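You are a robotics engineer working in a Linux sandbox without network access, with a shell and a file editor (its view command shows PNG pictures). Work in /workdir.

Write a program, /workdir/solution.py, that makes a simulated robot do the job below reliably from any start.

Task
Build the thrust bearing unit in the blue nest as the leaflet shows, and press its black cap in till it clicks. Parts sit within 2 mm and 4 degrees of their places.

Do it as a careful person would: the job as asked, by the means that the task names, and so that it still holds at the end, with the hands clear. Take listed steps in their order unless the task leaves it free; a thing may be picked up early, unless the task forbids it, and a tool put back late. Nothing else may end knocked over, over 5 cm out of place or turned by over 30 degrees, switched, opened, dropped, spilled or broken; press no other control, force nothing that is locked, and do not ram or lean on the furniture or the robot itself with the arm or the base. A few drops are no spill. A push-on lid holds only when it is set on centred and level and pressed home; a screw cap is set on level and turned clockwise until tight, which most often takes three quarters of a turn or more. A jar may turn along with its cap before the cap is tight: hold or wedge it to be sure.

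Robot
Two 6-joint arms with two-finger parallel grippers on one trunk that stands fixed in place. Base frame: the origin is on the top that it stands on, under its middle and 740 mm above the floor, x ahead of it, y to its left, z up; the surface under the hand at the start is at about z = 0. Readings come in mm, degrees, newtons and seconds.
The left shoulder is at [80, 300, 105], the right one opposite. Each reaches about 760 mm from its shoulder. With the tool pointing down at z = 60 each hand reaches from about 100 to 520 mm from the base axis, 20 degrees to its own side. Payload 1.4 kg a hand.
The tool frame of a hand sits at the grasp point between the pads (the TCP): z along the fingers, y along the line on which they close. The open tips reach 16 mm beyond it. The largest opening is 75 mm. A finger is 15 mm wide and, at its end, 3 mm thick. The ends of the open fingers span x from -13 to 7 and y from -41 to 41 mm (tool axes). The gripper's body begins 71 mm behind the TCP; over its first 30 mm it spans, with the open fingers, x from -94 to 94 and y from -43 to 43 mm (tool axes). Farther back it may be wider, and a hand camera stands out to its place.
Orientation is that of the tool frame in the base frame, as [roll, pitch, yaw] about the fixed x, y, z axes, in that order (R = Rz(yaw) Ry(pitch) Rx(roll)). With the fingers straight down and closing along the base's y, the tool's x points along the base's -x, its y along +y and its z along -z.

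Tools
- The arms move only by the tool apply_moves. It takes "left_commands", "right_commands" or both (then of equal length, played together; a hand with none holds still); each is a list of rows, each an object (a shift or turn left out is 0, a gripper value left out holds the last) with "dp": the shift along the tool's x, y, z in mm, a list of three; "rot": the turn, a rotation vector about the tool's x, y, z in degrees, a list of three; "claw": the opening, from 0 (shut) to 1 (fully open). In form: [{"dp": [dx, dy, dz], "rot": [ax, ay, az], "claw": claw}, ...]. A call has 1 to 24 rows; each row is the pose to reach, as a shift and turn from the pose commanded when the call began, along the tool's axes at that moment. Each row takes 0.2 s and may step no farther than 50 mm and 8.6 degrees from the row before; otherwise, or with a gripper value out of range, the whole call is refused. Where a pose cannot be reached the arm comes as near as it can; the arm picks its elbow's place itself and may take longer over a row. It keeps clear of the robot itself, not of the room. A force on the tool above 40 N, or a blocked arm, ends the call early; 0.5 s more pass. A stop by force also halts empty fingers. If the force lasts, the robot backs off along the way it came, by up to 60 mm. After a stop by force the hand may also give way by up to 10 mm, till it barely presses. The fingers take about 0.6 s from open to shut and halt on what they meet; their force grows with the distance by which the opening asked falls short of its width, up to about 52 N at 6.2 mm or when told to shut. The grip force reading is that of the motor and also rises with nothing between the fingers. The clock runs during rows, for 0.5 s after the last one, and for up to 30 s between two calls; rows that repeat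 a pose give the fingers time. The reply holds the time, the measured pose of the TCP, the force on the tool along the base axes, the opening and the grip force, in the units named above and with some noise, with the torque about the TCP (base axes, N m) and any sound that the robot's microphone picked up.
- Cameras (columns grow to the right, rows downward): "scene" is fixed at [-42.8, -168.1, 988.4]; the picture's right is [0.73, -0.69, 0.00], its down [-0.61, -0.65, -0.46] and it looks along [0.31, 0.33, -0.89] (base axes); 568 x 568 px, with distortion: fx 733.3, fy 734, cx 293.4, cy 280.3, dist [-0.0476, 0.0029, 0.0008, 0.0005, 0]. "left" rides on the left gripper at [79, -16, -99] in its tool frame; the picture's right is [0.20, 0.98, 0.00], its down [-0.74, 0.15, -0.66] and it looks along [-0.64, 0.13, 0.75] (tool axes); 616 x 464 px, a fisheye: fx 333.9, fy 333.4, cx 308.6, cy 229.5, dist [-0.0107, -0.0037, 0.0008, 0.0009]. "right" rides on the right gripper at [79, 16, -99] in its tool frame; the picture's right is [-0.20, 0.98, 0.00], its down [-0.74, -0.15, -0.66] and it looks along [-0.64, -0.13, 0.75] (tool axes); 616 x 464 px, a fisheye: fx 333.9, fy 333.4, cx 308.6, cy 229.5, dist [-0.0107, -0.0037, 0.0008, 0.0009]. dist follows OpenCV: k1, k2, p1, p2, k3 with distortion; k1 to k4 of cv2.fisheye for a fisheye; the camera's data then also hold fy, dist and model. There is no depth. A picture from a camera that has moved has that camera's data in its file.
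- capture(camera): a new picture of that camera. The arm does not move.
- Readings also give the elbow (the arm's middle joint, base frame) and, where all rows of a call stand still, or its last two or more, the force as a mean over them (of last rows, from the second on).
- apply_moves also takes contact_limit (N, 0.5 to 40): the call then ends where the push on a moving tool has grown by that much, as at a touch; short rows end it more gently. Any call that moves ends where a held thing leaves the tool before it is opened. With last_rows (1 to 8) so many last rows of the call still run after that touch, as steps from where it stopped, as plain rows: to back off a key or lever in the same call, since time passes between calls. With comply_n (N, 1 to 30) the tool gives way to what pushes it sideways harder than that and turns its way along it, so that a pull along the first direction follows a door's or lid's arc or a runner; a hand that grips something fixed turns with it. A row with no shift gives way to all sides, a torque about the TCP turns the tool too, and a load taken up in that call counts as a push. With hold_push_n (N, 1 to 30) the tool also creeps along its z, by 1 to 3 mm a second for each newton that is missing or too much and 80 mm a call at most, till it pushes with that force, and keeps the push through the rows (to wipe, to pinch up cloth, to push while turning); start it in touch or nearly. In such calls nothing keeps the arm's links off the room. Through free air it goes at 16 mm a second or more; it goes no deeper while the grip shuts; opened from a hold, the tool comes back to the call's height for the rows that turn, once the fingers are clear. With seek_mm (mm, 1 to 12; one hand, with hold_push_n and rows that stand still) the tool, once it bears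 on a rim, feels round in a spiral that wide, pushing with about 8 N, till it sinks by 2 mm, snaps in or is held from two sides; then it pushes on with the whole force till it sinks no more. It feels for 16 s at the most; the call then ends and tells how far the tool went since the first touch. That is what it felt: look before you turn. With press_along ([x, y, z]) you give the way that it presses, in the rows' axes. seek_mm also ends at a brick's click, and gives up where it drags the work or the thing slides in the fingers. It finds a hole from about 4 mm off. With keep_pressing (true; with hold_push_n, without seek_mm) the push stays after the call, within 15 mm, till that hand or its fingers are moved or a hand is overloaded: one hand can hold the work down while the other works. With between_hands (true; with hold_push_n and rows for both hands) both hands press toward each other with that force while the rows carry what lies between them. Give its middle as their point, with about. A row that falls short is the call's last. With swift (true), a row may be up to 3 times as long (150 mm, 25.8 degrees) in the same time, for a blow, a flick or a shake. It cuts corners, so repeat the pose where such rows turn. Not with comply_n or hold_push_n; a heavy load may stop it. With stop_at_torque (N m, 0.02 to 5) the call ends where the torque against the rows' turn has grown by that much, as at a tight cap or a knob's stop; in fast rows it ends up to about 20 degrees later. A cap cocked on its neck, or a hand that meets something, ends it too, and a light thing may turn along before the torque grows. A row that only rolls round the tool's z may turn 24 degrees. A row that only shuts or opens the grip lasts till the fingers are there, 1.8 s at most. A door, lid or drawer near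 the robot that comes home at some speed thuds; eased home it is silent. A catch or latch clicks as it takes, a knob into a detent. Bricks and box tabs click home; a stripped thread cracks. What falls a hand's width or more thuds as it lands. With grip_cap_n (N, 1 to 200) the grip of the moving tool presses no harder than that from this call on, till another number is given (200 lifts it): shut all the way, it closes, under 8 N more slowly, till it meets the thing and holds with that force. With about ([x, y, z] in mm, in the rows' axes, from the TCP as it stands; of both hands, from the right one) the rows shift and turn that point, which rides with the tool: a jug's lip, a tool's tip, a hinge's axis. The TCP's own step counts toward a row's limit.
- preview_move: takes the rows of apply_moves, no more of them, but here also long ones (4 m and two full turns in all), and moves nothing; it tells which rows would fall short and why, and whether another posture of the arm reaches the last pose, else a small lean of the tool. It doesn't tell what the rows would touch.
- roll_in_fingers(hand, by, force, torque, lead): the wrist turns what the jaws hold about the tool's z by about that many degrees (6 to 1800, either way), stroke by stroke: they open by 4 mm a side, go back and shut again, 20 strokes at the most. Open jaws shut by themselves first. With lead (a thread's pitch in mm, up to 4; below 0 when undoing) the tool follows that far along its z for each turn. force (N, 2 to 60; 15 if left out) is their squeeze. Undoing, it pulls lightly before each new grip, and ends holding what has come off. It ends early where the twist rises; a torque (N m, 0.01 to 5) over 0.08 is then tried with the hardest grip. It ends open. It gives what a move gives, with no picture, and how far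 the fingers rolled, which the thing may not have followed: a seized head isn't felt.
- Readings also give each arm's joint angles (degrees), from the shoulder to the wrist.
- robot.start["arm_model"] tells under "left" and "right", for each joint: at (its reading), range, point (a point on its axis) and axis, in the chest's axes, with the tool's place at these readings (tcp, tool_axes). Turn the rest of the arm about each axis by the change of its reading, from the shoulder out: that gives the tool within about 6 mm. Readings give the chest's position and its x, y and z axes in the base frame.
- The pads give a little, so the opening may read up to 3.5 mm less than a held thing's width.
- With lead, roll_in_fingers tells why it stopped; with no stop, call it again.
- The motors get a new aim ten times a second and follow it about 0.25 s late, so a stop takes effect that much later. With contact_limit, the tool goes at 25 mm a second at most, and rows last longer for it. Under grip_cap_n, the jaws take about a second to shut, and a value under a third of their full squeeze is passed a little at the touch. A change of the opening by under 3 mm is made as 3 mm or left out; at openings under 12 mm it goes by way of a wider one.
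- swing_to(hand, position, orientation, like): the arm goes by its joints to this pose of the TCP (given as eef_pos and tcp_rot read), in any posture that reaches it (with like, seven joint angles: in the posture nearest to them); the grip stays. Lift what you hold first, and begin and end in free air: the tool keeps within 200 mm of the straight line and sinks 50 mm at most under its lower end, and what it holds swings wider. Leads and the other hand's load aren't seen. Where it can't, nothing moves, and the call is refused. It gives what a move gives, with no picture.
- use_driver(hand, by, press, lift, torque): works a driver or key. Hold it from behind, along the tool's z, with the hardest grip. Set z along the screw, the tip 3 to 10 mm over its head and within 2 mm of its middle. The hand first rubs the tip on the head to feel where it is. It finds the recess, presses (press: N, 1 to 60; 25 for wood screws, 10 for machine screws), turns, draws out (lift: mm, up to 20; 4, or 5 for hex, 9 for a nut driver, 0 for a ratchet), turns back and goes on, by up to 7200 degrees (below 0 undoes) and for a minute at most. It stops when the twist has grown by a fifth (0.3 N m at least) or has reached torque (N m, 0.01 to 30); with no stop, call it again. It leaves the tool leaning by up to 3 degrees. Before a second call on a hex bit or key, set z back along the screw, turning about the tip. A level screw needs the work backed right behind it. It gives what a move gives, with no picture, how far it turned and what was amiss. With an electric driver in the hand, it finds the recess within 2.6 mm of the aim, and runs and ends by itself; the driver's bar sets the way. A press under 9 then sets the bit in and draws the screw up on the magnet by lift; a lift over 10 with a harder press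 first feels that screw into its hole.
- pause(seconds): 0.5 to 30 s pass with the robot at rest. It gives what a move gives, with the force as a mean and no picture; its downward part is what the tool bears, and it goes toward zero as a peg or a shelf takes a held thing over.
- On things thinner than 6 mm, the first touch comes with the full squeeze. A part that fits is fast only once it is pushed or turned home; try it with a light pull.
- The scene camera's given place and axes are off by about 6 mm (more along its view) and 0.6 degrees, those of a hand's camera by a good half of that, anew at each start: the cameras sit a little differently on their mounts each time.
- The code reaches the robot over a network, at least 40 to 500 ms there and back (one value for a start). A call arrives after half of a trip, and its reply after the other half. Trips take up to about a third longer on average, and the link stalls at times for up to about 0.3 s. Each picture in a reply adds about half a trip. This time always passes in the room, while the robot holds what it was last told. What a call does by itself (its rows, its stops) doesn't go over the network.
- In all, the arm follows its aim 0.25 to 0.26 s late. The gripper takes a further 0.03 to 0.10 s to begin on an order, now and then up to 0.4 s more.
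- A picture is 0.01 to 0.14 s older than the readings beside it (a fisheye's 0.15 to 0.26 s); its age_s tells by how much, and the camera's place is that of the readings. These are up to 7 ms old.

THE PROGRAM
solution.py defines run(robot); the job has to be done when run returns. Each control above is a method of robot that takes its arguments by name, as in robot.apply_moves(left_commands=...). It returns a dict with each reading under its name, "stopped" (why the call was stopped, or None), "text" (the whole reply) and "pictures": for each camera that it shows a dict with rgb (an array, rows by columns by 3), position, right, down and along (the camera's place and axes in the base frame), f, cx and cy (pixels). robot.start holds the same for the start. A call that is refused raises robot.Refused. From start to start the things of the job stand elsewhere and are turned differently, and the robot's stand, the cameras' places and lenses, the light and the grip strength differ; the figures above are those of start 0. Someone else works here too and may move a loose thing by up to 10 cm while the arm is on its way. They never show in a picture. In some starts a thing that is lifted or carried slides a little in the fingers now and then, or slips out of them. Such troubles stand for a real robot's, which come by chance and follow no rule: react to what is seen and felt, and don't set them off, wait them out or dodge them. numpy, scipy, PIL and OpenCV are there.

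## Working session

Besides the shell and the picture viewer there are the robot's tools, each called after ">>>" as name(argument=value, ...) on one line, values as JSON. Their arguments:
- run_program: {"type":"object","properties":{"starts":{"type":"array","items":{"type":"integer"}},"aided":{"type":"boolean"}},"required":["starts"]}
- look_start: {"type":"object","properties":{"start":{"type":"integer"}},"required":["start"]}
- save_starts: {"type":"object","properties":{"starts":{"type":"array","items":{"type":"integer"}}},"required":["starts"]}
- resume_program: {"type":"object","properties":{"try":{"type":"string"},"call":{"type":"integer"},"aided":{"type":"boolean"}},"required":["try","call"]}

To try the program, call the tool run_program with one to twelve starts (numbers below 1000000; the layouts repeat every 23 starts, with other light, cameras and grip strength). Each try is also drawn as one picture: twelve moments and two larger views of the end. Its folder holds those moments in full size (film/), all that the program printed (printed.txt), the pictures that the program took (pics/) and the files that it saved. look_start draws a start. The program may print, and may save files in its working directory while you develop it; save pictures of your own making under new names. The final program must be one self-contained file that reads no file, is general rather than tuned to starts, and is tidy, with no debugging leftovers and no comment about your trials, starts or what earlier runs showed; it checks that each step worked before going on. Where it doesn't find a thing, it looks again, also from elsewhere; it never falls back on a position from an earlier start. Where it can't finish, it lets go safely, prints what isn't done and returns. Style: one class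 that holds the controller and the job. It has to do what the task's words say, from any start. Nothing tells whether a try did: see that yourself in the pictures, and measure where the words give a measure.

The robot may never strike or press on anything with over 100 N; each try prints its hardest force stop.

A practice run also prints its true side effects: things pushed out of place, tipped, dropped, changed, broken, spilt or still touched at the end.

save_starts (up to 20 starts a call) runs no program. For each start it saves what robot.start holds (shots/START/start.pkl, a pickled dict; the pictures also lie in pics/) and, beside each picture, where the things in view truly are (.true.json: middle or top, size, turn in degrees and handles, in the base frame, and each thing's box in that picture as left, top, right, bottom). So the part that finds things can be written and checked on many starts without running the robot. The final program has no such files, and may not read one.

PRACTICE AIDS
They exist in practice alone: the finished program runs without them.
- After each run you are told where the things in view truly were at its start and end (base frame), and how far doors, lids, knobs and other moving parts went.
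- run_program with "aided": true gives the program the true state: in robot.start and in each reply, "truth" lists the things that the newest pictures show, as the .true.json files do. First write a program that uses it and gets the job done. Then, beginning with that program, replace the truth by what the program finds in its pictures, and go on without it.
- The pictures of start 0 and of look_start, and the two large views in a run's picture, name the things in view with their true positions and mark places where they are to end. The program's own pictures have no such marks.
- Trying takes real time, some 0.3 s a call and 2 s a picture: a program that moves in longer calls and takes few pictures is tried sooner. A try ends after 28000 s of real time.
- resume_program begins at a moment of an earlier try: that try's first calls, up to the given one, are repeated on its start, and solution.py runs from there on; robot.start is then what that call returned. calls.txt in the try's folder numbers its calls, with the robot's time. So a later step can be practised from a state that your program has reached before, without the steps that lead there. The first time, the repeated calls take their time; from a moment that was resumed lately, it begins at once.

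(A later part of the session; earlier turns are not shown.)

```bash
cd /workdir/dev; ls; ls runs | tail -50; wc -l src/*; cat src/a_geo.py src/b_vis.py
```

```text
__pycache__
a1.py
a10.py
a2.py
a3.py
a4.py
a5.py
a6.py
a7.py
a8.py
a9.py
apex.pkl
b1.py
b2.py
b3.py
b4.py
b5.py
c1.py
c2.py
c3.py
dbg.py
e1.py
e2.py
ed.py
ef.py
fl.py
kin.py
l1.py
lay.pkl
lay.py
m0.png
m1.png
m2.png
m3.png
mk.sh
mont.py
n1.py
nests.pkl
prog.py
src
src_v1
st.py
v.png
vis.py
xp.py
zoom.py
   72 src/a_geo.py
  260 src/b_vis.py
   62 src/c_arm.py
  655 src/d_job.py
 1049 total
"""Builds the thrust bearing unit in the blue nest: cup, washer, roller cage, washer, cap.

Lengths are in mm, angles in degrees, poses are 4 x 4 matrices.
"""
from contextlib import suppress
from itertools import product
from types import SimpleNamespace

import cv2
import numpy as np
from numpy.linalg import inv, norm
from scipy.spatial.transform import Rotation

HANDS = ("left", "right")
ORDER = ("cup", "washer", "cage", "washer", "cap")

# Things, from the middle of their foot: round edges as (radius, z), and the
# bodies that hide them as (inner radius, outer radius, lowest z, highest z).
EDGES = {
    "nest": [(31.0, 13.0), (30.6, 6.0)],
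    "cup": [(30.0, 26.3), (25.4, 26.4), (25.4, 8.0), (30.0, 0.6)],
    "washer": [(24.9, 4.1), (15.3, 4.1), (24.9, 0.4)],
    "cage": [(24.5, 5.0), (15.2, 5.0), (24.5, 1.2)],
    "cap": [(28.5, 18.3), (28.5, 15.4), (16.0, 18.7), (16.0, 30.3), (13.7, 33.0), (14.5, 0.8)],
}
BODIES = {
    "nest": [(30.6, 48.0, 0, 13.0)],
    "cup": [(25.4, 30.0, 0, 27.0), (-1, 30.0, 0, 8.0)],
    "washer": [(15.2, 25.0, 0, 4.5)],
    "cage": [(15.1, 24.5, 1.0, 5.0)],
    "cap": [(-1, 28.5, 15.0, 18.7), (-1, 16.0, 17.0, 30.3), (-1, 14.0, 0, 33.0)],
}
FACE_HEIGHT = {"cup": 8.0, "washer": 4.5, "cage": 5.0, "cap": 18.7}
NEST_HALF, NEST_TOP = (62.0, 48.0), 13.0
PEG_SHOULDER = 22.0
SHEET_HALF, SHEET_LENGTH, SHEET_LEAN = 210.0, 300.0, 61.5

# One finger in the tool's axes, y from its pad: its outline as the camera sees it, and its bulk.
FINGER_LINE = np.array([(-19.4, 0.18, 0), (-10.6, 0, 9), (-4.4, 0.05, 16), (6, 0.16, 16),
                        (6, 2.9, 16), (5.8, 5.0, 5), (5.8, 6.75, -5)])
FINGER_BULK = np.vstack([FINGER_LINE, [(-70, 0, -55), (-70, 25, -55), (6, 0, -60), (6, 24, -45)]])


def frame(shift=(0, 0, 0), turn=(0, 0, 0)):
    """The pose made of a shift and a rotation vector."""
    pose = np.eye(4)
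    pose[:3, :3] = cv2.Rodrigues(np.radians(np.asarray(turn, float)))[0]
    pose[:3, 3] = shift
    return pose


def turn_of(pose):
    return Rotation.from_matrix(pose[:3, :3]).as_rotvec(degrees=True)


def apply(pose, points):
    return np.asarray(points, float) @ pose[:3, :3].T + pose[:3, 3]


def ramp(value, zero, one):
    return np.clip((value - zero) / (one - zero), 0, 1)


def circle(radius, z, count=72):
    angle = np.arange(count) * 2 * np.pi / count
    return np.c_[radius * np.cos(angle), radius * np.sin(angle), np.full(count, float(z))]


def lattice(*axes):
    return np.stack(np.meshgrid(*axes, indexing="ij"), -1).astype(float)


def camera_of(picture):
    axes = Rotation.from_matrix(np.transpose([picture["right"], picture["down"], picture["along"]]))
    return frame(picture["position"], axes.as_rotvec(degrees=True))


def make_view(picture, camera):
    """A picture made ready for measuring; its colours are told relative to the green bench."""
    rgb = picture["rgb"].astype(np.float32)
    log = np.log(cv2.GaussianBlur(rgb, (0, 0), 0.8) + 8)
    tone = log @ np.float32([[1 / 3, 1, 0.5], [1 / 3, 0, -1], [1 / 3, -1, 0.5]])
    bench = (tone[..., 2] < -0.11) & (log.argmax(-1) == 1)
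    tone -= np.median(tone[bench] if bench.any() else tone.reshape(-1, 3), 0)
    grey = rgb.mean(-1, keepdims=True)
    return SimpleNamespace(lens=picture, camera=camera, tone=tone,
                           vivid=cv2.GaussianBlur(2 * rgb - grey, (0, 0), 0.7),
                           clear=np.ones(rgb.shape[:2], np.float32))


def project(view, points):
    """The pixels at which points of the base frame appear."""
    x, y, z = np.moveaxis(apply(inv(view.camera), points), -1, 0)
    lens, k = view.lens, view.lens["dist"]
    if lens["model"] == "fisheye":
        r = np.hypot(x, y) + 1e-9
        t = np.arctan2(r, z)
        scale = t * np.polyval([k[3], k[2], k[1], k[0], 1], np.minimum(t * t, 2)) / r
        u, v = x * scale, y * scale
    else:
        a, b = x / np.maximum(z, 50), y / np.maximum(z, 50)
        r = np.minimum(a * a + b * b, 0.6)
        scale = np.polyval([k[4], k[1], k[0], 1], r)
        u = a * scale + 2 * k[2] * a * b + k[3] * (r + 2 * a * a)
        v = b * scale + 2 * k[3] * a * b + k[2] * (r + 2 * b * b)
    return np.stack([lens["f"] * u + lens["cx"], lens["fy"] * v + lens["cy"]], -1)


def sample(image, pixels):
    return cv2.remap(image, pixels.astype(np.float32), None, cv2.INTER_LINEAR)


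def cover(view, points, margin=0):
    """The mask of the picture's part that the hull of these points covers."""
    mask = np.zeros_like(view.clear)
    hull = cv2.convexHull(np.rint(project(view, points)).astype(np.int32).reshape(-1, 2))
    cv2.fillConvexPoly(mask, hull, 1.0)
    if margin:
        cv2.polylines(mask, [hull], True, float(margin > 0), 2 * abs(margin))
    return mask


def without(view, *masks):
    """The view with these parts of it left out."""
    return SimpleNamespace(**{**vars(view), "clear": view.clear * (1 - np.max(masks, 0))})


def bulk(kind, pose):
    return apply(pose, np.vstack([circle(r, z, 36) for _, r, *ends in BODIES[kind] for z in ends]))


def colours(tone):
    """How well each pixel's colour suits each kind of thing, from 0 to 1."""
    light, warm, pale = np.moveaxis(tone, -1, 0)
    grey = ramp(pale, 0.06, 0.12) * ramp(abs(warm), 0.4, 0.25)
    return {"nest": ramp(warm, -0.2, -0.35) * ramp(pale, 0.03, 0.1),
            "cup": ramp(warm, 0.3, 0.5) * ramp(pale, 0.12, 0.04),
            "cage": ramp(warm, 0.1, 0.3) * ramp(pale, 0.03, 0.1),
            "washer": grey * ramp(warm, 0.3, 0.15),
            "cap": grey * ramp(light, -0.1, -0.35),
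            "paper": grey * ramp(light, -0.25, 0.05),
            "bench": ramp(pale, 0.12, 0.06) * ramp(abs(warm), 0.3, 0.15)}


def tones_at(view, points):
    """The colours of those of the points that show."""
    pixels = project(view, points)[None]
    return sample(view.tone, pixels)[sample(view.clear, pixels) > 0.9]


def looks_like(view, kind, pose):
    """Whether a part lying in this pose looks like one of its kind: gold, striped with rollers, holed or dark."""
    face, middle = (tones_at(view, apply(pose, circle(radius, FACE_HEIGHT[kind], 120))) for radius in (20, 7))
    if min(len(face), len(middle)) < 20:
        return False
    light, warm, pale = np.median(face, 0)
    contrast = np.median(face, 0) - np.median(middle, 0)
    striped = np.median(abs(face[4:, 1] - face[:-4, 1])) > 0.15
    grey = pale > 0.05 and warm > -0.25 and not striped
    return {"cup": pale < 0.05 and warm > 0.5, "cage": striped, "cap": grey and light < -0.3,
            "washer": grey and (contrast[0] > 0.25 or norm(contrast[1:]) > 0.12)}[kind]


def band(inner, outer, cell):
    """A kernel that takes the mean over a ring, and the direction of each of its cells."""
    steps = np.arange(-int(outer / cell) - 1, int(outer / cell) + 2) * cell
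    x, y = np.moveaxis(lattice(steps, steps), -1, 0)
    weight = ramp(abs(np.hypot(x, y) - (inner + outer) / 2) - (outer - inner) / 2, cell / 2, -cell / 2)
    return weight / weight.sum(), np.arctan2(y, x)


def spot(view, kind, foot, centre, half):
    """Places of a level patch that look like the thing by colour and outline: (score, position), best first."""
    cell = 1.5
    hole, radius, _, top = BODIES[kind][0]
    points = lattice(*[c + np.arange(-h - 70, h + 70, cell) for c, h in zip(centre, half)], [foot + top])[:, :, 0]
    pixels = project(view, points)
    tone, clear = sample(view.tone, pixels), cv2.erode(sample(view.clear, pixels), None)
    colour = colours(tone)[kind]

    def mean(layer, inner, outer):
        kernel = band(inner, outer, cell)[0]
        return cv2.filter2D(layer * clear, -1, kernel) / np.maximum(cv2.filter2D(clear, -1, kernel), 0.7)

    smooth = cv2.GaussianBlur(tone * np.float32([1, 0.7, 1.5]), (0, 0), 0.8)
    gx, gy = np.gradient(smooth, axis=(0, 1))
    power = (gx * gx + gy * gy).sum(-1) + 0.04 ** 2
    along, across = clear * (gx * gx - gy * gy).sum(-1) / power, clear * (2 * gx * gy).sum(-1) / power

    def roundness(r):
        kernel, angle = band(r - 1, r + 1, cell)
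        return cv2.filter2D(along, -1, kernel * np.cos(2 * angle)) + cv2.filter2D(across, -1, kernel * np.sin(2 * angle))

    if kind == "nest":
        score = (mean(colour, 32, 46) - 1.5 * mean(colour, 80, 90)).clip(0) * (0.6 + 0.4 * roundness(hole))
    elif kind in ("cup", "cap"):
        score = (mean(colour, -2, radius - 3) - 0.7 * mean(colour, 38, 44)).clip(0) * (0.25 + roundness(radius))
    else:
        score = np.sqrt(mean(colour, hole + 2, radius - 2).clip(0)) * (roundness(radius) + roundness(hole)) / 2
    peaks = (score == cv2.dilate(score, np.ones((21, 21)))) & (score > 0.2)
    return sorted(zip(score[peaks], points[peaks] - (0, 0, top)), key=lambda peak: -peak[0])


def along_sides(corners, spacing):
    """Points along a chain of straight edges, and the edges' directions there."""
    points, ways = [], []
    for a, b in zip(corners, corners[1:]):
        shares = np.linspace(0, 1, int(norm(b - a) / spacing) + 3)[1:-1]
        points += [a + share * (b - a) for share in shares]
        ways += [(b - a) / norm(b - a)] * len(shares)
    return np.array(points), np.array(ways)


def outline(kind, eye):
    """Points and directions of the edges of a thing that show from eye, all in its own axes."""
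    if kind == "fingers":
        points, ways = along_sides(FINGER_LINE + (0, 37.5, 0), 1.3)
        return np.vstack([points, points * (1, -1, 1)]), np.vstack([ways, ways * (1, -1, 1)])
    points = np.vstack([circle(r, z, int(3 * r)) for r, z in EDGES[kind]])
    ways = np.cross((0, 0, 1), points) / norm(points[:, :2], axis=1, keepdims=True)
    rays = (eye - points) / norm(eye - points, axis=1, keepdims=True)
    probes = points[:, None] + rays[:, None] * np.arange(1.5, 70, 0.7)[:, None]
    r, z = norm(probes[..., :2], axis=-1), probes[..., 2]
    shows = np.ones(len(points), bool)
    for inner, outer, low, high in BODIES[kind]:
        shows &= ~((r > inner + 0.3) & (r < outer - 0.4) & (z > low + 0.3) & (z < high - 0.3)).any(1)
    points, ways = points[shows], ways[shows]
    if kind == "nest":
        corners = np.array([(1, 1, 0), (-1, 1, 0), (-1, -1, 0), (1, -1, 0), (1, 1, 0)]) * (*NEST_HALF, 0)
        foot, way = along_sides(corners, 4)
        near = np.cross(eye - foot, way)[:, 2] > 0
        points, ways = np.vstack([points, foot + (0, 0, NEST_TOP), foot[near]]), np.vstack([ways, way, way[near]])
    return points, ways


def nearest_edges(view, pixels, normals, reach):
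    """For every half pixel along each normal: where the nearest edge lies, and how plain it is."""
    steps = np.arange(-reach - 1.5, reach + 1.6, 0.5)
    lines = pixels[:, None] + steps[:, None] * normals[:, None]
    sideways = (normals[:, ::-1] * (1, -1))[:, None]
    profile = np.mean([sample(view.vivid, lines + k * sideways) for k in (-2, -1, 0, 1, 2)], 0)
    slope = norm(profile[:, 4:] - profile[:, :-4], axis=-1)
    before, here, after, steps = slope[:, :-2], slope[:, 1:-1], slope[:, 2:], steps[3:-3]
    faint = 2 + 0.03 * profile[:, 3:-3].mean(-1)
    plain = ramp(here, faint, 3 * faint) * (here >= before) * (here > after)
    places = steps + 0.25 * np.clip((before - after) / np.minimum(before - 2 * here + after, -1e-6), -1, 1)
    cost = abs(steps[:, None] - steps).astype(np.float32) + np.where(plain > 0, 2 - 2 * plain, 99)[:, None]
    nearest = cost.argmin(-1)
    return np.take_along_axis(places, nearest, 1), np.take_along_axis(plain, nearest, 1)


def fit(view, kind, guess, spread, reach=14):
    """Lays a thing's edges on those of the picture.

    spread is the doubt in the guess along and about its own axes. Gives the pose and
    the share of the visible edges that the picture bears out.
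    """
    rng = np.random.default_rng(0)
    prior = np.diag(1 / np.square(spread, dtype=float))
    change, support = np.zeros(6), 0.0

    def posed(x):
        return guess @ frame(x[:3], x[3:])

    for reach, tries in ((reach, 150), (5, 30), (3, 1)):
        points, ways = outline(kind, (inv(posed(change)) @ view.camera)[:3, 3])
        pixels = project(view, apply(posed(change), points))
        shows = sample(view.clear, pixels[None])[0] > 0.99
        if shows.sum() < 20:
            return guess, 0.0
        points, ways, pixels = points[shows], ways[shows], pixels[shows]
        normals = (project(view, apply(posed(change), points + 0.1 * ways)) - pixels)[:, ::-1] * (1, -1)
        normals /= norm(normals, axis=1, keepdims=True)
        slopes = np.transpose([((project(view, apply(posed(change + step), points)) - pixels) * normals).sum(1) / 0.01
                               for step in 0.01 * np.eye(6)])
        places, plain = nearest_edges(view, pixels, normals, reach)
        count, rows = len(points), np.arange(len(points))
        scatter = inv(prior + slopes.T @ slopes / (count * (reach / 3.5) ** 2))
        moves = rng.multivariate_normal(np.zeros(6), scatter, tries, method="cholesky")
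        moves[0] = 0
        for width in np.geomspace(reach / 4, 0.6, 8):
            shifts = moves @ slopes.T
            cells = np.rint(2 * (shifts.clip(-reach, reach) + reach)).astype(int)
            misses = places[rows, cells] - shifts
            weights = plain[rows, cells] / (1 + (misses / width) ** 2) ** 2 * 150 / count
            pull = (weights * misses) @ slopes - (change + moves) @ prior
            moves += np.linalg.solve((slopes.T * weights[:, None]) @ slopes + prior, pull[..., None])[..., 0]
        supports = (plain[rows, cells] * np.exp(-0.5 * (misses / 0.8) ** 2)).mean(1)
        best = np.argmax(supports - 0.004 * ((change + moves) ** 2 @ prior).sum(1))
        change, support = change + moves[best], supports[best]
    return posed(change), support


def sheet_points(across, up):
    """Points of the leaflet's sheet; its axes are x backward and y along its foot."""
    lean = np.radians(SHEET_LEAN)
    return lattice(up, across).reshape(-1, 2) @ [[np.cos(lean), 0, np.sin(lean)], [0, 1, 0]]


def find_leaflet(views):
    """The leaflet's pose: where a sheet that faces the robot has most paper inside its border and least outside."""
    paper = 0
    for view in views:
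        tint = colours(view.tone)
        paper += cv2.GaussianBlur((tint["paper"] - 0.2 - tint["bench"]) * view.clear, (0, 0), 2) / len(views)
    across, up = np.linspace(10 - SHEET_HALF, SHEET_HALF - 10, 10), np.linspace(10, SHEET_LENGTH - 10, 6)
    layers = [(paper, sheet_points(across, up)), (-paper, sheet_points(across, [0]) - (12, 0, 0)),
              (-paper.clip(-0.3), sheet_points([-SHEET_HALF - 12, SHEET_HALF + 12], up))]
    rng = np.random.default_rng(0)
    tries = rng.uniform((0, -700, -60), (900, 700, 60), (30000, 3))
    tries[:, 2] += np.degrees(np.arctan2(tries[:, 1], tries[:, 0]))
    for scatter in (30, 20, 12, 8, 5, 3, 0):
        score = 0
        for layer, points in layers:
            flat = (tries[:, :1] + 1j * tries[:, 1:2]
                    + np.exp(1j * np.radians(tries[:, 2:])) * (points[:, 0] + 1j * points[:, 1]))
            placed = np.stack([flat.real, flat.imag, np.broadcast_to(points[:, 2], flat.shape)], -1)
            score = score + sample(layer, project(view, placed)).sum(1)
        best = tries[np.argsort(-score)[:200]]
        tries = np.repeat(best, 25, 0) + rng.normal(size=(5000, 3)) * scatter * (1, 1, 0.3)
    return frame((*best[0, :2], 0), (0, 0, best[0, 2]))


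def shadow(view, balls):
    """The mask of what balls (x, y, z, radius) hide."""
    mask = np.zeros_like(view.clear)
    sizes = view.lens["f"] * balls[:, 3] / norm(balls[:, :3] - view.camera[:3, 3], axis=1)
    for pixel, size in zip(project(view, balls[:, :3]), sizes):
        cv2.circle(mask, (int(pixel[0]), int(pixel[1])), int(size), 1.0, -1)
    return mask

ls: cannot access 'runs': No such file or directory
```

```bash
cd /workdir/dev; cat src/c_arm.py; sed -n 1,420p src/d_job.py
```

```text
ARM_FOOT = {"left": np.array([60.0, 300.0, 105.0]), "right": np.array([60.0, -300.0, 105.0])}
SHOULDER_OUT, UPPER_ARM, FOREARM, WRIST_LINK, ELBOW_BEND = 20.0, 264.0, 252.2, 74.0, 13.76
WRIST_TO_TCP = np.array([44.0, 0, 166.3])
JOINT_RANGE = np.array([(-140, 140), (-88, 118), (22, 175), (-88, 88), (-88, 88), (-118, 118)])


def links(hand, joints):
    """The poses of shoulder, elbow, wrist, hand and tool."""
    swing, shoulder, elbow, pitch, side, roll = joints
    chain = [frame(ARM_FOOT[hand], (0, 0, swing)) @ frame((SHOULDER_OUT, 0, 0), (0, shoulder, 0))]
    chain.append(chain[-1] @ frame((0, 0, UPPER_ARM), (0, elbow - ELBOW_BEND, 0)))
    chain.append(chain[-1] @ frame((0, 0, FOREARM), (0, pitch + ELBOW_BEND, 0)))
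    chain.append(chain[-1] @ frame((0, 0, WRIST_LINK), (side, 0, 0)) @ frame(turn=(0, 0, roll)))
    return chain + [chain[-1] @ frame(WRIST_TO_TCP)]


def joints_for(hand, tool):
    """The joint angles of a tool pose; out of reach, the elbow comes out straight."""
    x, y, z = apply(tool, -WRIST_TO_TCP) - ARM_FOOT[hand]
    swing = np.arctan2(y, x)
    axes = frame(turn=(0, 0, -np.degrees(swing)))[:3, :3] @ tool[:3, :3]
    pitch, side, roll = Rotation.from_matrix(axes).as_euler("YXZ")
    pitch %= 2 * np.pi
    out, up = np.hypot(x, y) - SHOULDER_OUT - WRIST_LINK * np.sin(pitch), z - WRIST_LINK * np.cos(pitch)
    bend = np.arccos(np.clip((out ** 2 + up ** 2 - UPPER_ARM ** 2 - FOREARM ** 2) / (2 * UPPER_ARM * FOREARM), -1, 1))
    shoulder = np.arctan2(out, up) - np.arctan2(FOREARM * np.sin(bend), UPPER_ARM + FOREARM * np.cos(bend))
    joints = np.degrees([swing, shoulder, bend, pitch - shoulder - bend, side, roll])
    return joints + (0, 0, ELBOW_BEND, -ELBOW_BEND, 0, 0)


def string(a, b, radius, count):
    return np.c_[np.linspace(a, b, count), np.full(count, radius)]


MAST = np.vstack([[(0, 0, 0, 55), (0, 0, 45, 40)], string((0, 0, 90), (-135, 0, 460), 30, 14)])
HAND_BALLS = np.array([(-5, 25, -5, 20), (-5, -25, -5, 20), (-20, 30, -40, 32), (-20, -30, -40, 32),
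                       (-25, 25, -80, 36), (-25, -25, -80, 36), (-65, 25, -75, 36), (-65, -25, -75, 36),
                       (-44, 0, -125, 42), (-44, 0, -170, 42), (-88, 0, -170, 38), (25, 0, -110, 30), (75, 0, -112, 36)])


def arm_balls(hand, joints):
    """Balls (x, y, z, radius) that fill an arm."""
    shoulder, elbow, wrist, _, tool = links(hand, joints)
    knee = apply(elbow, (-45, 0, 65))
    return np.vstack([string(ARM_FOOT[hand] - (0, 0, 85), shoulder[:3, 3], 48, 3),
                      string(shoulder[:3, 3], elbow[:3, 3], 42, 8), string(elbow[:3, 3], knee, 48, 3),
                      string(knee, wrist[:3, 3], 40, 7), np.c_[apply(tool, HAND_BALLS[:, :3]), HAND_BALLS[:, 3]]])


def pose_of(reading, hand):
    turn = Rotation.from_euler("xyz", reading[hand + "_tcp_rot"], degrees=True)
    return frame(reading[hand + "_eef_pos"], turn.as_rotvec(degrees=True))


def hand_view(picture, tool, mount, opening):
    """A hand camera's view, less what the gripper hides."""
    view = make_view(picture, tool @ mount)
    finger = FINGER_BULK + (0, opening / 2, 0)
    palm = lattice([-85, 6], [-62, 0, 62], [-60, -120]).reshape(-1, 3)
    return without(view, *[cover(view, apply(tool, part), 3) for part in (finger, finger * (1, -1, 1), palm)])


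WIDE = 75.0
JOINT_LAG = np.array([0.5, 1.3, 1.0, 1.2, 1.1, 0.8])  # how far friction holds each joint behind its command
JOINT_SAG = np.array([0, 0.25, 0.15, 0, 0, 0])
ARM_STIFFNESS = 1400.0  # N mm a degree, of shoulder and elbow
PAD = np.array([2.5, 0, 13.5])  # the point between the fingertips that grips, in the tool's axes
RINGS = ("washer", "cage")
SEATS = (6.0, 14.0, 18.5, 24.5, 18.5)  # height of each part's foot in the unit
RIM = 33.0
MOUTH = {"cup": 13.0, "washer": 33.0, "cage": 32.0, "cap": 29.0}  # height of a part's foot as it enters
GRIP_HEIGHT = {"cup": 18.0, "washer": 2.2, "cage": 3.0, "cap": 25.0}
GRIP_WIDTH = {"cup": 60.0, "washer": 50.0, "cage": 49.0, "cap": 32.0}
CUP_WEIGHT = 3.0
HOVER, CARRY = 72.0, 50.0  # heights of the fingertips on the way, and of a carried part


def bearing(hand, pose):
    x, y, _ = pose[:3, 3] - ARM_FOOT[hand]
    return np.degrees(np.arctan2(y, x))


def reach_of(hand, pose):
    return norm((pose[:3, 3] - ARM_FOOT[hand])[:2])


def stance(hand, pose, twist=0):
    """A round thing's pose, turned about its axis so that x points away from the arm."""
    x, y, _ = pose[:3, :3].T @ ((pose[:3, 3] - ARM_FOOT[hand]) * (1, 1, 0))
    return pose @ frame(turn=(0, 0, np.degrees(np.arctan2(y, x)) + twist))


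def tilt_of(pose):
    return np.degrees(np.arccos(min(pose[2, 2], 1)))


def lean_of(tool):
    return -np.degrees(np.arcsin(tool[2, 0]))


def grasp(kind, lean):
    """The tool's pose in a part's axes, the fingertips leaning away from the arm."""
    return frame((0, 0, GRIP_HEIGHT[kind]), (0, 180 - lean, 0)) @ frame(-PAD)


def entries(kind):
    """A part's possible poses as it enters the unit: a dipped edge goes in first, and starts a little inside."""
    return [frame((0.1 * dip, 0, MOUTH[kind]), (0, -dip, 0)) for dip in ((12, -12) if kind in RINGS else (2,))]


def raised(pose, height):
    return frame((0, 0, height)) @ pose


def tip_height(tool):
    return apply(tool, FINGER_LINE)[:, 2].min()


def above(tool):
    return raised(tool, HOVER - tip_height(tool))


def swung(hand, pose, angle):
    return frame(ARM_FOOT[hand], (0, 0, angle)) @ frame(-ARM_FOOT[hand]) @ pose


def blend(start, goal, share):
    return frame(share * (goal - start)[:3, 3]) @ start @ frame(turn=share * turn_of(inv(start) @ goal))


def shares(start, goal, step, turn_step):
    """Divides a move into even steps."""
    count = int(max(norm((goal - start)[:3, 3]) / step, norm(turn_of(inv(start) @ goal)) / turn_step)) + 1
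    return np.arange(1, count + 1) / count


def way(hand, stops, step):
    """Poses that swing round the arm's foot from stop to stop."""
    poses = stops[:1]
    for start, goal in zip(stops, stops[1:]):
        swing = bearing(hand, goal) - bearing(hand, start)
        poses += [swung(hand, blend(start, swung(hand, goal, -swing), share), swing * share)
                  for share in shares(start, goal, step, 5)]
    return poses


def drawn_in(hand, pose, reach):
    """The pose moved toward the arm's foot till it is within that reach."""
    return frame((pose[:3, 3] - ARM_FOOT[hand]) * (1, 1, 0) * min(reach / reach_of(hand, pose) - 1, 0)) @ pose


class BearingJob:
    """Drives the two arms and builds the unit."""

    def __init__(self, robot):
        self.robot = robot
        self.reading = robot.start
        self.arms = {hand: SimpleNamespace(
            command=self.tool(hand), opening=WIDE, lag=np.tile(JOINT_LAG, (3, 1)), stick=np.tile(JOINT_LAG, (3, 1)),
            given_mount=inv(self.tool(hand)) @ camera_of(robot.start["pictures"][hand]), mount=None, finger_pictures=[],
            home=frame(ARM_FOOT[hand], (0, 0, self.joints(hand)[0])) @ frame((170, 0, 20), (0, 178, 0)),
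            nest=None, knows_nest=False) for hand in HANDS}
        self.scene_shift = np.eye(4)
        self.leaflet = self.bench = self.load = self.near_hand = self.last_hand = None
        self.first_views, self.hints, self.ruled_out = [], [], []
        self.done, self.clicked = 0, False

    # Moving

    def tool(self, hand):
        return pose_of(self.reading, hand)

    def joints(self, hand):
        return joints_for(hand, self.tool(hand))

    def width(self, hand):
        return self.reading[hand + "_grip_width"]

    def send(self, hand, joint_rows):
        """Plays rows of joint angles."""
        arm, poses = self.arms[hand], [self.arms[hand].command]
        for joints in joint_rows - self.sag(hand):
            start, goal = poses[-1], links(hand, joints)[-1]
            poses += [blend(start, goal, share) for share in shares(start, goal, 49, 8.4)]
        for first in range(1, len(poses), 24):
            moves = inv(arm.command) @ poses[first:first + 24]
            rows = [{"dp": move[:3, 3].tolist(), "rot": turn_of(move).tolist(), "claw": arm.opening / WIDE}
                    for move in moves]
            self.reading = self.robot.apply_moves(**{hand + "_commands": rows})
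            arm.command = arm.command @ moves[-1]
            self.clicked |= any(line.startswith("heard") and ("snap" in line or "click" in line)
                                for line in self.reading["text"].splitlines())
            stop = self.reading["stopped"]
            if stop or first + 24 < len(poses) and norm(self.miss(hand, arm.command)) > 45:
                arm.command = self.tool(hand)
                self.relax(hand)
                raise RuntimeError(stop or f"the {hand} hand was held up on its way")

    def relax(self, hand):
        """Sets the command afresh to where the arm is."""
        command = links(hand, self.joints(hand) - self.sag(hand))[-1]
        with suppress(self.robot.Refused):
            self.reading = self.robot.swing_to(
                hand=hand, position=command[:3, 3].tolist(),
                orientation=Rotation.from_matrix(command[:3, :3]).as_euler("xyz", degrees=True).tolist())
            self.arms[hand].command = command

    def glide(self, hand, goal, step, by=()):
        """Moves to a pose, leading each joint by as much as its friction holds it back."""
        arm = self.arms[hand]
        path = np.array([joints_for(hand, pose) for pose in way(hand, [self.tool(hand), *by, goal], step)])
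        steps = np.diff(path, axis=0)
        ways = (np.sign(steps) * (abs(steps) * len(steps) > 0.15)).astype(int)
        rows = list(path[1:] + ways * arm.lag[ways, range(6)])
        self.send(hand, rows + [rows[-1]] * 3 + [path[-1]])
        short = (path[-1] - self.joints(hand)) * ways[-1]
        arm.lag[ways[-1], range(6)] += 0.5 * short.clip(-0.4, 0.4) * (abs(steps[-1]) > 0.3)

    def travel(self, hand, goal):
        """Goes to a pose in free air."""
        self.glide(hand, goal, 30, self.detour(hand, goal))
        self.relax(hand)
        if norm(self.miss(hand, goal)) > 25:
            raise RuntimeError(f"the {hand} hand fell short of where it was sent")

    def levers(self, hand):
        """How the fingertips move for one degree of each joint."""
        joints, tip = self.joints(hand), apply(self.tool(hand), PAD)
        return np.array([apply(links(hand, joints + step)[-1], PAD) - tip for step in np.eye(6)])

    def give(self, hand, force):
        """How far the joints yield to a force that pulls the fingertips down."""
        return np.degrees(-self.levers(hand)[:, 2]) * force / ARM_STIFFNESS * (0, 1, 1, 0, 0, 0)

    def sag(self, hand):
        return JOINT_SAG + self.give(hand, CUP_WEIGHT * (self.is_holding(hand) and not self.done))

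    def miss(self, hand, goal):
        return apply(goal, PAD) - apply(self.tool(hand), PAD)

    def settle(self, hand, goal, near, near_height):
        """Brings the fingertips to where they are in a pose, by short nudges of shoulder and wrist."""
        stick, used = self.arms[hand].stick.copy(), [1, 3, 4]
        for _ in range(8):
            miss, levers = self.miss(hand, goal), self.levers(hand)[used]
            if norm(miss) > 14:
                raise RuntimeError(f"the {hand} hand is held off its place")
            if norm(miss[:2]) < near and abs(miss[2]) < near_height:
                self.arms[hand].stick = stick
                return
            wanted = np.linalg.solve(levers.T, miss)
            if abs(wanted[0] * levers[0, 2]) < 0.9 * near_height:
                wanted = np.r_[0, np.linalg.solve(levers[1:, :2].T, miss[:2])]
            ways = (np.sign(wanted) * (abs(wanted) * norm(levers, axis=1) > 0.6 * near)).astype(int)
            push, aim = self.joints(hand), self.joints(hand)
            push[used] += ways * (stick[ways, used] + abs(wanted) / 0.75)
            aim[used] += wanted
            self.send(hand, [push, push, push, aim])
            stick[ways, used] += 0.7 * ((aim - self.joints(hand))[used] * ways).clip(-0.2, 0.2)

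    def sink(self, hand, depth):
        """Lowers the hand by the shoulder alone, so that it rests lightly on what it meets."""
        lag, joints = self.arms[hand].lag[1, 1], self.joints(hand)
        leads = np.linspace(0.7 * lag, lag + depth / abs(self.levers(hand)[1, 2]), 10)
        self.send(hand, [joints + (0, lead, 0, 0, 0, 0) for lead in [*leads, leads[-1], leads[-1]]])

    def push(self, hand, force):
        """Presses straight down with about this force, then lets up."""
        joints, lead = self.joints(hand), self.give(hand, force)
        self.send(hand, [joints + lead * min(k / 8, 1) for k in range(1, 12)])
        self.send(hand, [self.joints(hand) + lead * share for share in (0.6, 0.3, 0, 0)])

    def jaws(self, hand, opening):
        self.arms[hand].opening = min(opening, WIDE)
        self.send(hand, [self.joints(hand)] * 5)

    def rise(self, hand):
        """Lets go, and lifts the open hand above everything on the bench."""
        if self.is_holding(hand):
            self.jaws(hand, self.width(hand) + 8)
        if tip_height(self.tool(hand)) < HOVER - 8:
            self.glide(hand, above(self.tool(hand)), 8)
        if self.arms[hand].opening < WIDE:
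            self.jaws(hand, WIDE)

    def is_holding(self, hand):
        return self.arms[hand].opening == 0 and self.width(hand) > 15

    def park(self, but=None):
        for hand, arm in self.arms.items():
            if hand != but and norm(self.miss(hand, arm.home)) > 25:
                self.rise(hand)
                self.travel(hand, arm.home)

    # Planning

    def strain(self, hand, tool):
        """The cost of a pose: it grows near the joints' ends, the leaflet and the mast, and is endless beyond."""
        joints = joints_for(hand, tool)
        spare = min((joints - JOINT_RANGE[:, 0]).min(), (JOINT_RANGE[:, 1] - joints).min())
        if spare < 2:
            return np.inf
        balls, sheet_gap = arm_balls(hand, joints), np.inf
        mast_gap = (norm(balls[:, None, :3] - MAST[:, :3], axis=-1) - balls[:, 3:] - MAST[:, 3]).min()
        if self.leaflet is not None:
            (x, y, z), lean = apply(inv(self.leaflet), balls[:, :3]).T, np.radians(SHEET_LEAN)
            sides = [z * np.cos(lean) - x * np.sin(lean), abs(y) - SHEET_HALF, z - SHEET_LENGTH * np.sin(lean), -x]
            sheet_gap = (np.max(sides, 0) - balls[:, 3]).min()
        if min(sheet_gap, mast_gap) < -15 or (apply(tool, HAND_BALLS[4:, :3])[:, 2] < HAND_BALLS[4:, 3] + 5).any():
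            return np.inf
        return 4 * max(9 - spare, 0) + max(55 - sheet_gap, 0) ** 2 / 30 + 2 * max(20 - mast_gap, 0)

    def detour(self, hand, goal):
        """The stops on the easiest way to a pose: none, or such that the arm swings where it is drawn in."""
        start = self.tool(hand)
        swing = bearing(hand, goal) - bearing(hand, start)
        routes = [[], [swung(hand, start, swing)], [swung(hand, goal, -swing)],
                  *[[drawn_in(hand, end, reach) for end in (start, goal)] for reach in (350, 290, 230)],
                  [swung(hand, self.arms[hand].home, bearing(hand, end) - bearing(hand, self.arms[hand].home))
                   for end in (start, goal)]]
        costs = [sum(6 + self.strain(hand, pose) for pose in way(hand, [start, *stops, goal], 30)[1:]) for stops in routes]
        if min(costs) == np.inf:
            raise RuntimeError(f"the {hand} hand has no free way")
        return routes[np.argmin(costs)]

    def is_reached(self, hand, tool):
        """Whether the robot can come down to a pose, also some mm off, without meeting itself."""
        route = way(hand, [self.tool(hand), above(tool)], 60)
        poses = [route[len(route) // 2], route[-1], *[frame(shift) @ tool for shift in circle(10, -4, 6)]]
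        rows = [{"dp": move[:3, 3].tolist(), "rot": turn_of(move).tolist()}
                for move in inv(self.arms[hand].command) @ poses]
        return "fall short" not in self.robot.preview_move(**{hand + "_commands": rows})["text"]

    def plan(self, hand, tool, cost, **details):
        """A pose to come down to, with all that it costs."""
        cost += self.strain(hand, tool) + self.strain(hand, above(tool)) / 2
        return SimpleNamespace(hand=hand, tool=tool, cost=cost, **details)

    def easiest(self, plans, purpose):
        """The cheapest of these plans whose pose the robot can take."""
        for plan in sorted(plans, key=lambda plan: plan.cost)[:60]:
            if plan.cost < np.inf and self.is_reached(plan.hand, plan.tool):
                return plan
        raise RuntimeError(f"there is no room to {purpose}")

    def entry_plans(self, hand, kind, held):
        """The ways in which a part can go into the unit as it is held."""
        tools = [(stance(hand, self.arms[hand].nest) @ entry @ inv(held), entry) for entry in entries(kind)]
        return [self.plan(hand, tool, abs(lean_of(tool) - 8), entry=entry) for tool, entry in tools if -14 < lean_of(tool) < 40]

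    def grasp_plan(self, kind, part, hands, view=None):
        """The easiest grasp of a part: one that can go on to the nest, with the fingers over bare bench."""
        plans = []
        tips = lattice([-8, 0, 8], [-24, -17, -10, 10, 17, 24], [16]).reshape(-1, 3)
        tips[:, 1] += np.sign(tips[:, 1]) * (GRIP_WIDTH[kind] / 2 - 4)
        for hand, lean in product(hands, range(-24, 53, 4)):
            onward = np.mean([min([110] + [plan.cost for plan in self.entry_plans(hand, kind, inv(grasp(kind, lean + slip)))])
                              for slip in (-4, 0, 4)])
            for twist in range(-90, 91, 15):
                tool = stance(hand, part, twist) @ grasp(kind, lean)
                cost = onward + 0.3 * abs(lean) + 0.2 * abs(twist) + 0.02 * reach_of(hand, part)
                cost += 300 * max(abs(tool[2, 1]) - 0.06, 0)
                if view:
                    tones = tones_at(view, apply(tool, tips) * (1, 1, 0) + (0, 0, part[2, 3] + 5))
                    cost += 120 * (1 - colours(tones)["bench"]).sum() / len(tips)
                plans.append(self.plan(hand, tool, cost, lean=lean, twist=twist, goes_on=onward < 110))
        return self.easiest(plans, f"take the {kind}")

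    # Looking

    def look(self, hand):
        """A view from a hand's camera; pictures of the open fingers tell how the camera sits."""
        arm = self.arms[hand]
        picture = self.robot.capture(camera=hand)["pictures"][hand]
        if arm.opening == WIDE and len(arm.finger_pictures) < 4:
            arm.finger_pictures.append(picture["rgb"])
            blurred = make_view({**picture, "rgb": np.mean(arm.finger_pictures, 0)}, arm.given_mount)
            arm.mount = inv(fit(blurred, "fingers", np.eye(4), (4, 3, 4, 0.4, 0.4, 0.4), 24)[0]) @ arm.given_mount
        return hand_view(picture, self.tool(hand), arm.mount, self.width(hand))

    def overview(self):
        """The scene camera's view, less what the robot hides."""
        picture = self.robot.capture(camera="scene")["pictures"]["scene"]
        view = make_view(picture, self.scene_shift @ camera_of(picture))
        return without(view, shadow(view, np.vstack([MAST] + [arm_balls(hand, self.joints(hand)) for hand in HANDS])))

    def look_around(self):
        """Views of the bench: first with the hands drawn back, then with each swung to other places."""
        self.park()
        self.bench = self.overview()
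        yield [self.bench, *map(self.look, HANDS)]
        for angles, (hand, inward) in product(((35, 70), (-30, -60)), zip(HANDS, (-1, 1))):
            for angle in angles:
                pose = swung(hand, frame((30, 0, 30)) @ self.arms[hand].home, inward * angle)
                if self.strain(hand, pose) < 20 and (inv(self.leaflet) @ pose)[0, 3] < -50:
                    self.park(but=hand)
                    self.travel(hand, pose)
                    yield [self.overview(), self.look(hand)]

    def sightings(self, view, kind):
        """Where a view shows such a thing on the bench; the leaflet's drawings and rings in the unit don't count."""
        sheet = apply(self.leaflet, sheet_points(np.linspace(-SHEET_HALF, SHEET_HALF, 5), [20, 150, SHEET_LENGTH]))
        found = [sighting for foot in {0, PEG_SHOULDER * (kind in RINGS)}
                 for sighting in spot(without(view, cover(view, sheet)), kind, foot, (380, 0), (330, 600))]
        barred = self.ruled_out + [arm.nest[:3, 3] for arm in self.arms.values() if kind in RINGS]
        return [(score, place) for score, place in found if all(norm((place - other)[:2]) > 35 for other in barred)]

    def search(self, kind):
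        """The likeliest place of a thing; looks on from elsewhere while no sighting is plain."""
        found = [(0.6 * score, place) for view in self.first_views for score, place in self.sightings(view, kind)]
        for views in self.look_around():
            found += [sighting for view in views for sighting in self.sightings(view, kind)]
            if any(score > 0.68 for score, _ in found):
                break
        if not found:
            self.ruled_out = []
            raise RuntimeError(f"no {kind} is to be seen")
        return max(found, key=lambda sighting: sighting[0])[1]

    def measure(self, view, kind, guesses, spread, reach, least=0.42):
        pose, support = max((fit(view, kind, guess, spread, reach) for guess in guesses),
                            key=lambda result: result[1], default=(None, 0))
        if support < least:
            raise RuntimeError(f"the {kind} is not where it was expected")
        return pose

    def locate(self, hand, view, kind, place):
        """The pose of the loose part that lies nearest to a place, level or tipped; None if there is none."""
        level = frame(turn=turn_of(self.arms[hand].nest))
        places = [found for foot in {0, PEG_SHOULDER} for _, found in spot(view, kind, foot, place, (30, 30))[:4]]
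        tips = [(0, 0, 0), *circle(20, 0, 6), *circle(45, 0, 12 * (kind == "cap"))]
        poses = []
        for found in places:
            fits = [fit(view, kind, frame(found) @ level, (8, 8, 10, 1.5, 1.5, 0.01))]
            for tip in tips:
                pose, support = fit(view, kind, frame(found) @ level @ frame((0, 0, FACE_HEIGHT[kind]), tip)
                                    @ frame((0, 0, -FACE_HEIGHT[kind])), (8, 8, 10, 10, 10, 0.01), 20)
                fits.append((pose, support - 0.08))
            pose, support = max(fits, key=lambda result: result[1])
            if support > 0.48 and -10 < pose[2, 3] < 42 and looks_like(view, kind, pose):
                poses.append((round(norm(pose[:2, 3] - place[:2]) / 40) - support, pose))
        return min(poses, key=lambda result: result[0], default=(0, None))[1]

    def measure_nest(self, hand, view):
        """Measures the nest, or the cup in it once that is there; gives the axis to build on."""
        arm, to_cup = self.arms[hand], frame((0, 0, SEATS[0]))
        plate = without(view, cover(view, bulk("cup", arm.nest @ to_cup), 8)) if self.done else view
        arm.nest = self.measure(plate, "nest", [arm.nest], (3, 3, 2, 0.7, 0.7, 0.7), 12, 0.3)
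        if not self.done:
            return stance(hand, arm.nest)
        return stance(hand, fit(view, "cup", arm.nest @ to_cup, (0.3, 0.3, 0.1, 0.05, 0.05, 0.01), 5)[0] @ inv(to_cup))

    def hover(self, hand, nest):
        """Brings an empty hand above the nest, and looks."""
        self.park(but=hand)
        plans = [self.plan(hand, stance(hand, nest) @ grasp("cap", lean), abs(lean - 4)) for lean in range(-8, 33, 4)]
        self.travel(hand, above(self.easiest(plans, "get at the nest").tool))
        return self.look(hand)

    def shows(self, view, axis, layer):
        """Whether that part of the order lies on top in the unit, in its seat."""
        kind, seat = ORDER[layer], axis @ frame((0, 0, SEATS[layer]))
        mouth = without(view, 1 - cover(view, apply(axis, circle(25, RIM + 4 * (kind == "cap"))), -3))
        pose, support = fit(mouth if kind in RINGS else view, kind, seat, (0.4, 0.4, 1, 1, 1, 0.01), 8)
        error = inv(seat) @ pose
        return (support > 0.45 and norm(error[:2, 3]) < 2 and abs(error[2, 3] + 0.5) < 2 and tilt_of(error) < 4
                and looks_like(mouth, kind, pose))

    # The steps

    def learn_nest(self, hand, place):
        """Measures the nest for the first time with a hand; each arm reads its place a little differently."""
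        view = self.hover(hand, frame(place))
        guesses = [frame(found, (0, 0, yaw)) for _, found in spot(view, "nest", 0, place, (30, 30))[:1]
                   for yaw in range(0, 180, 15)]
        self.arms[hand].nest = self.measure(view, "nest", guesses, (8, 8, 10, 3, 3, 8), 20, 0.5)
        self.arms[hand].knows_nest = True

    def find_nest(self):
        """Finds the nest, measures it with the nearer hand and lines the scene camera up with that."""
        place = self.search("nest")
        self.ruled_out.append(place)
```

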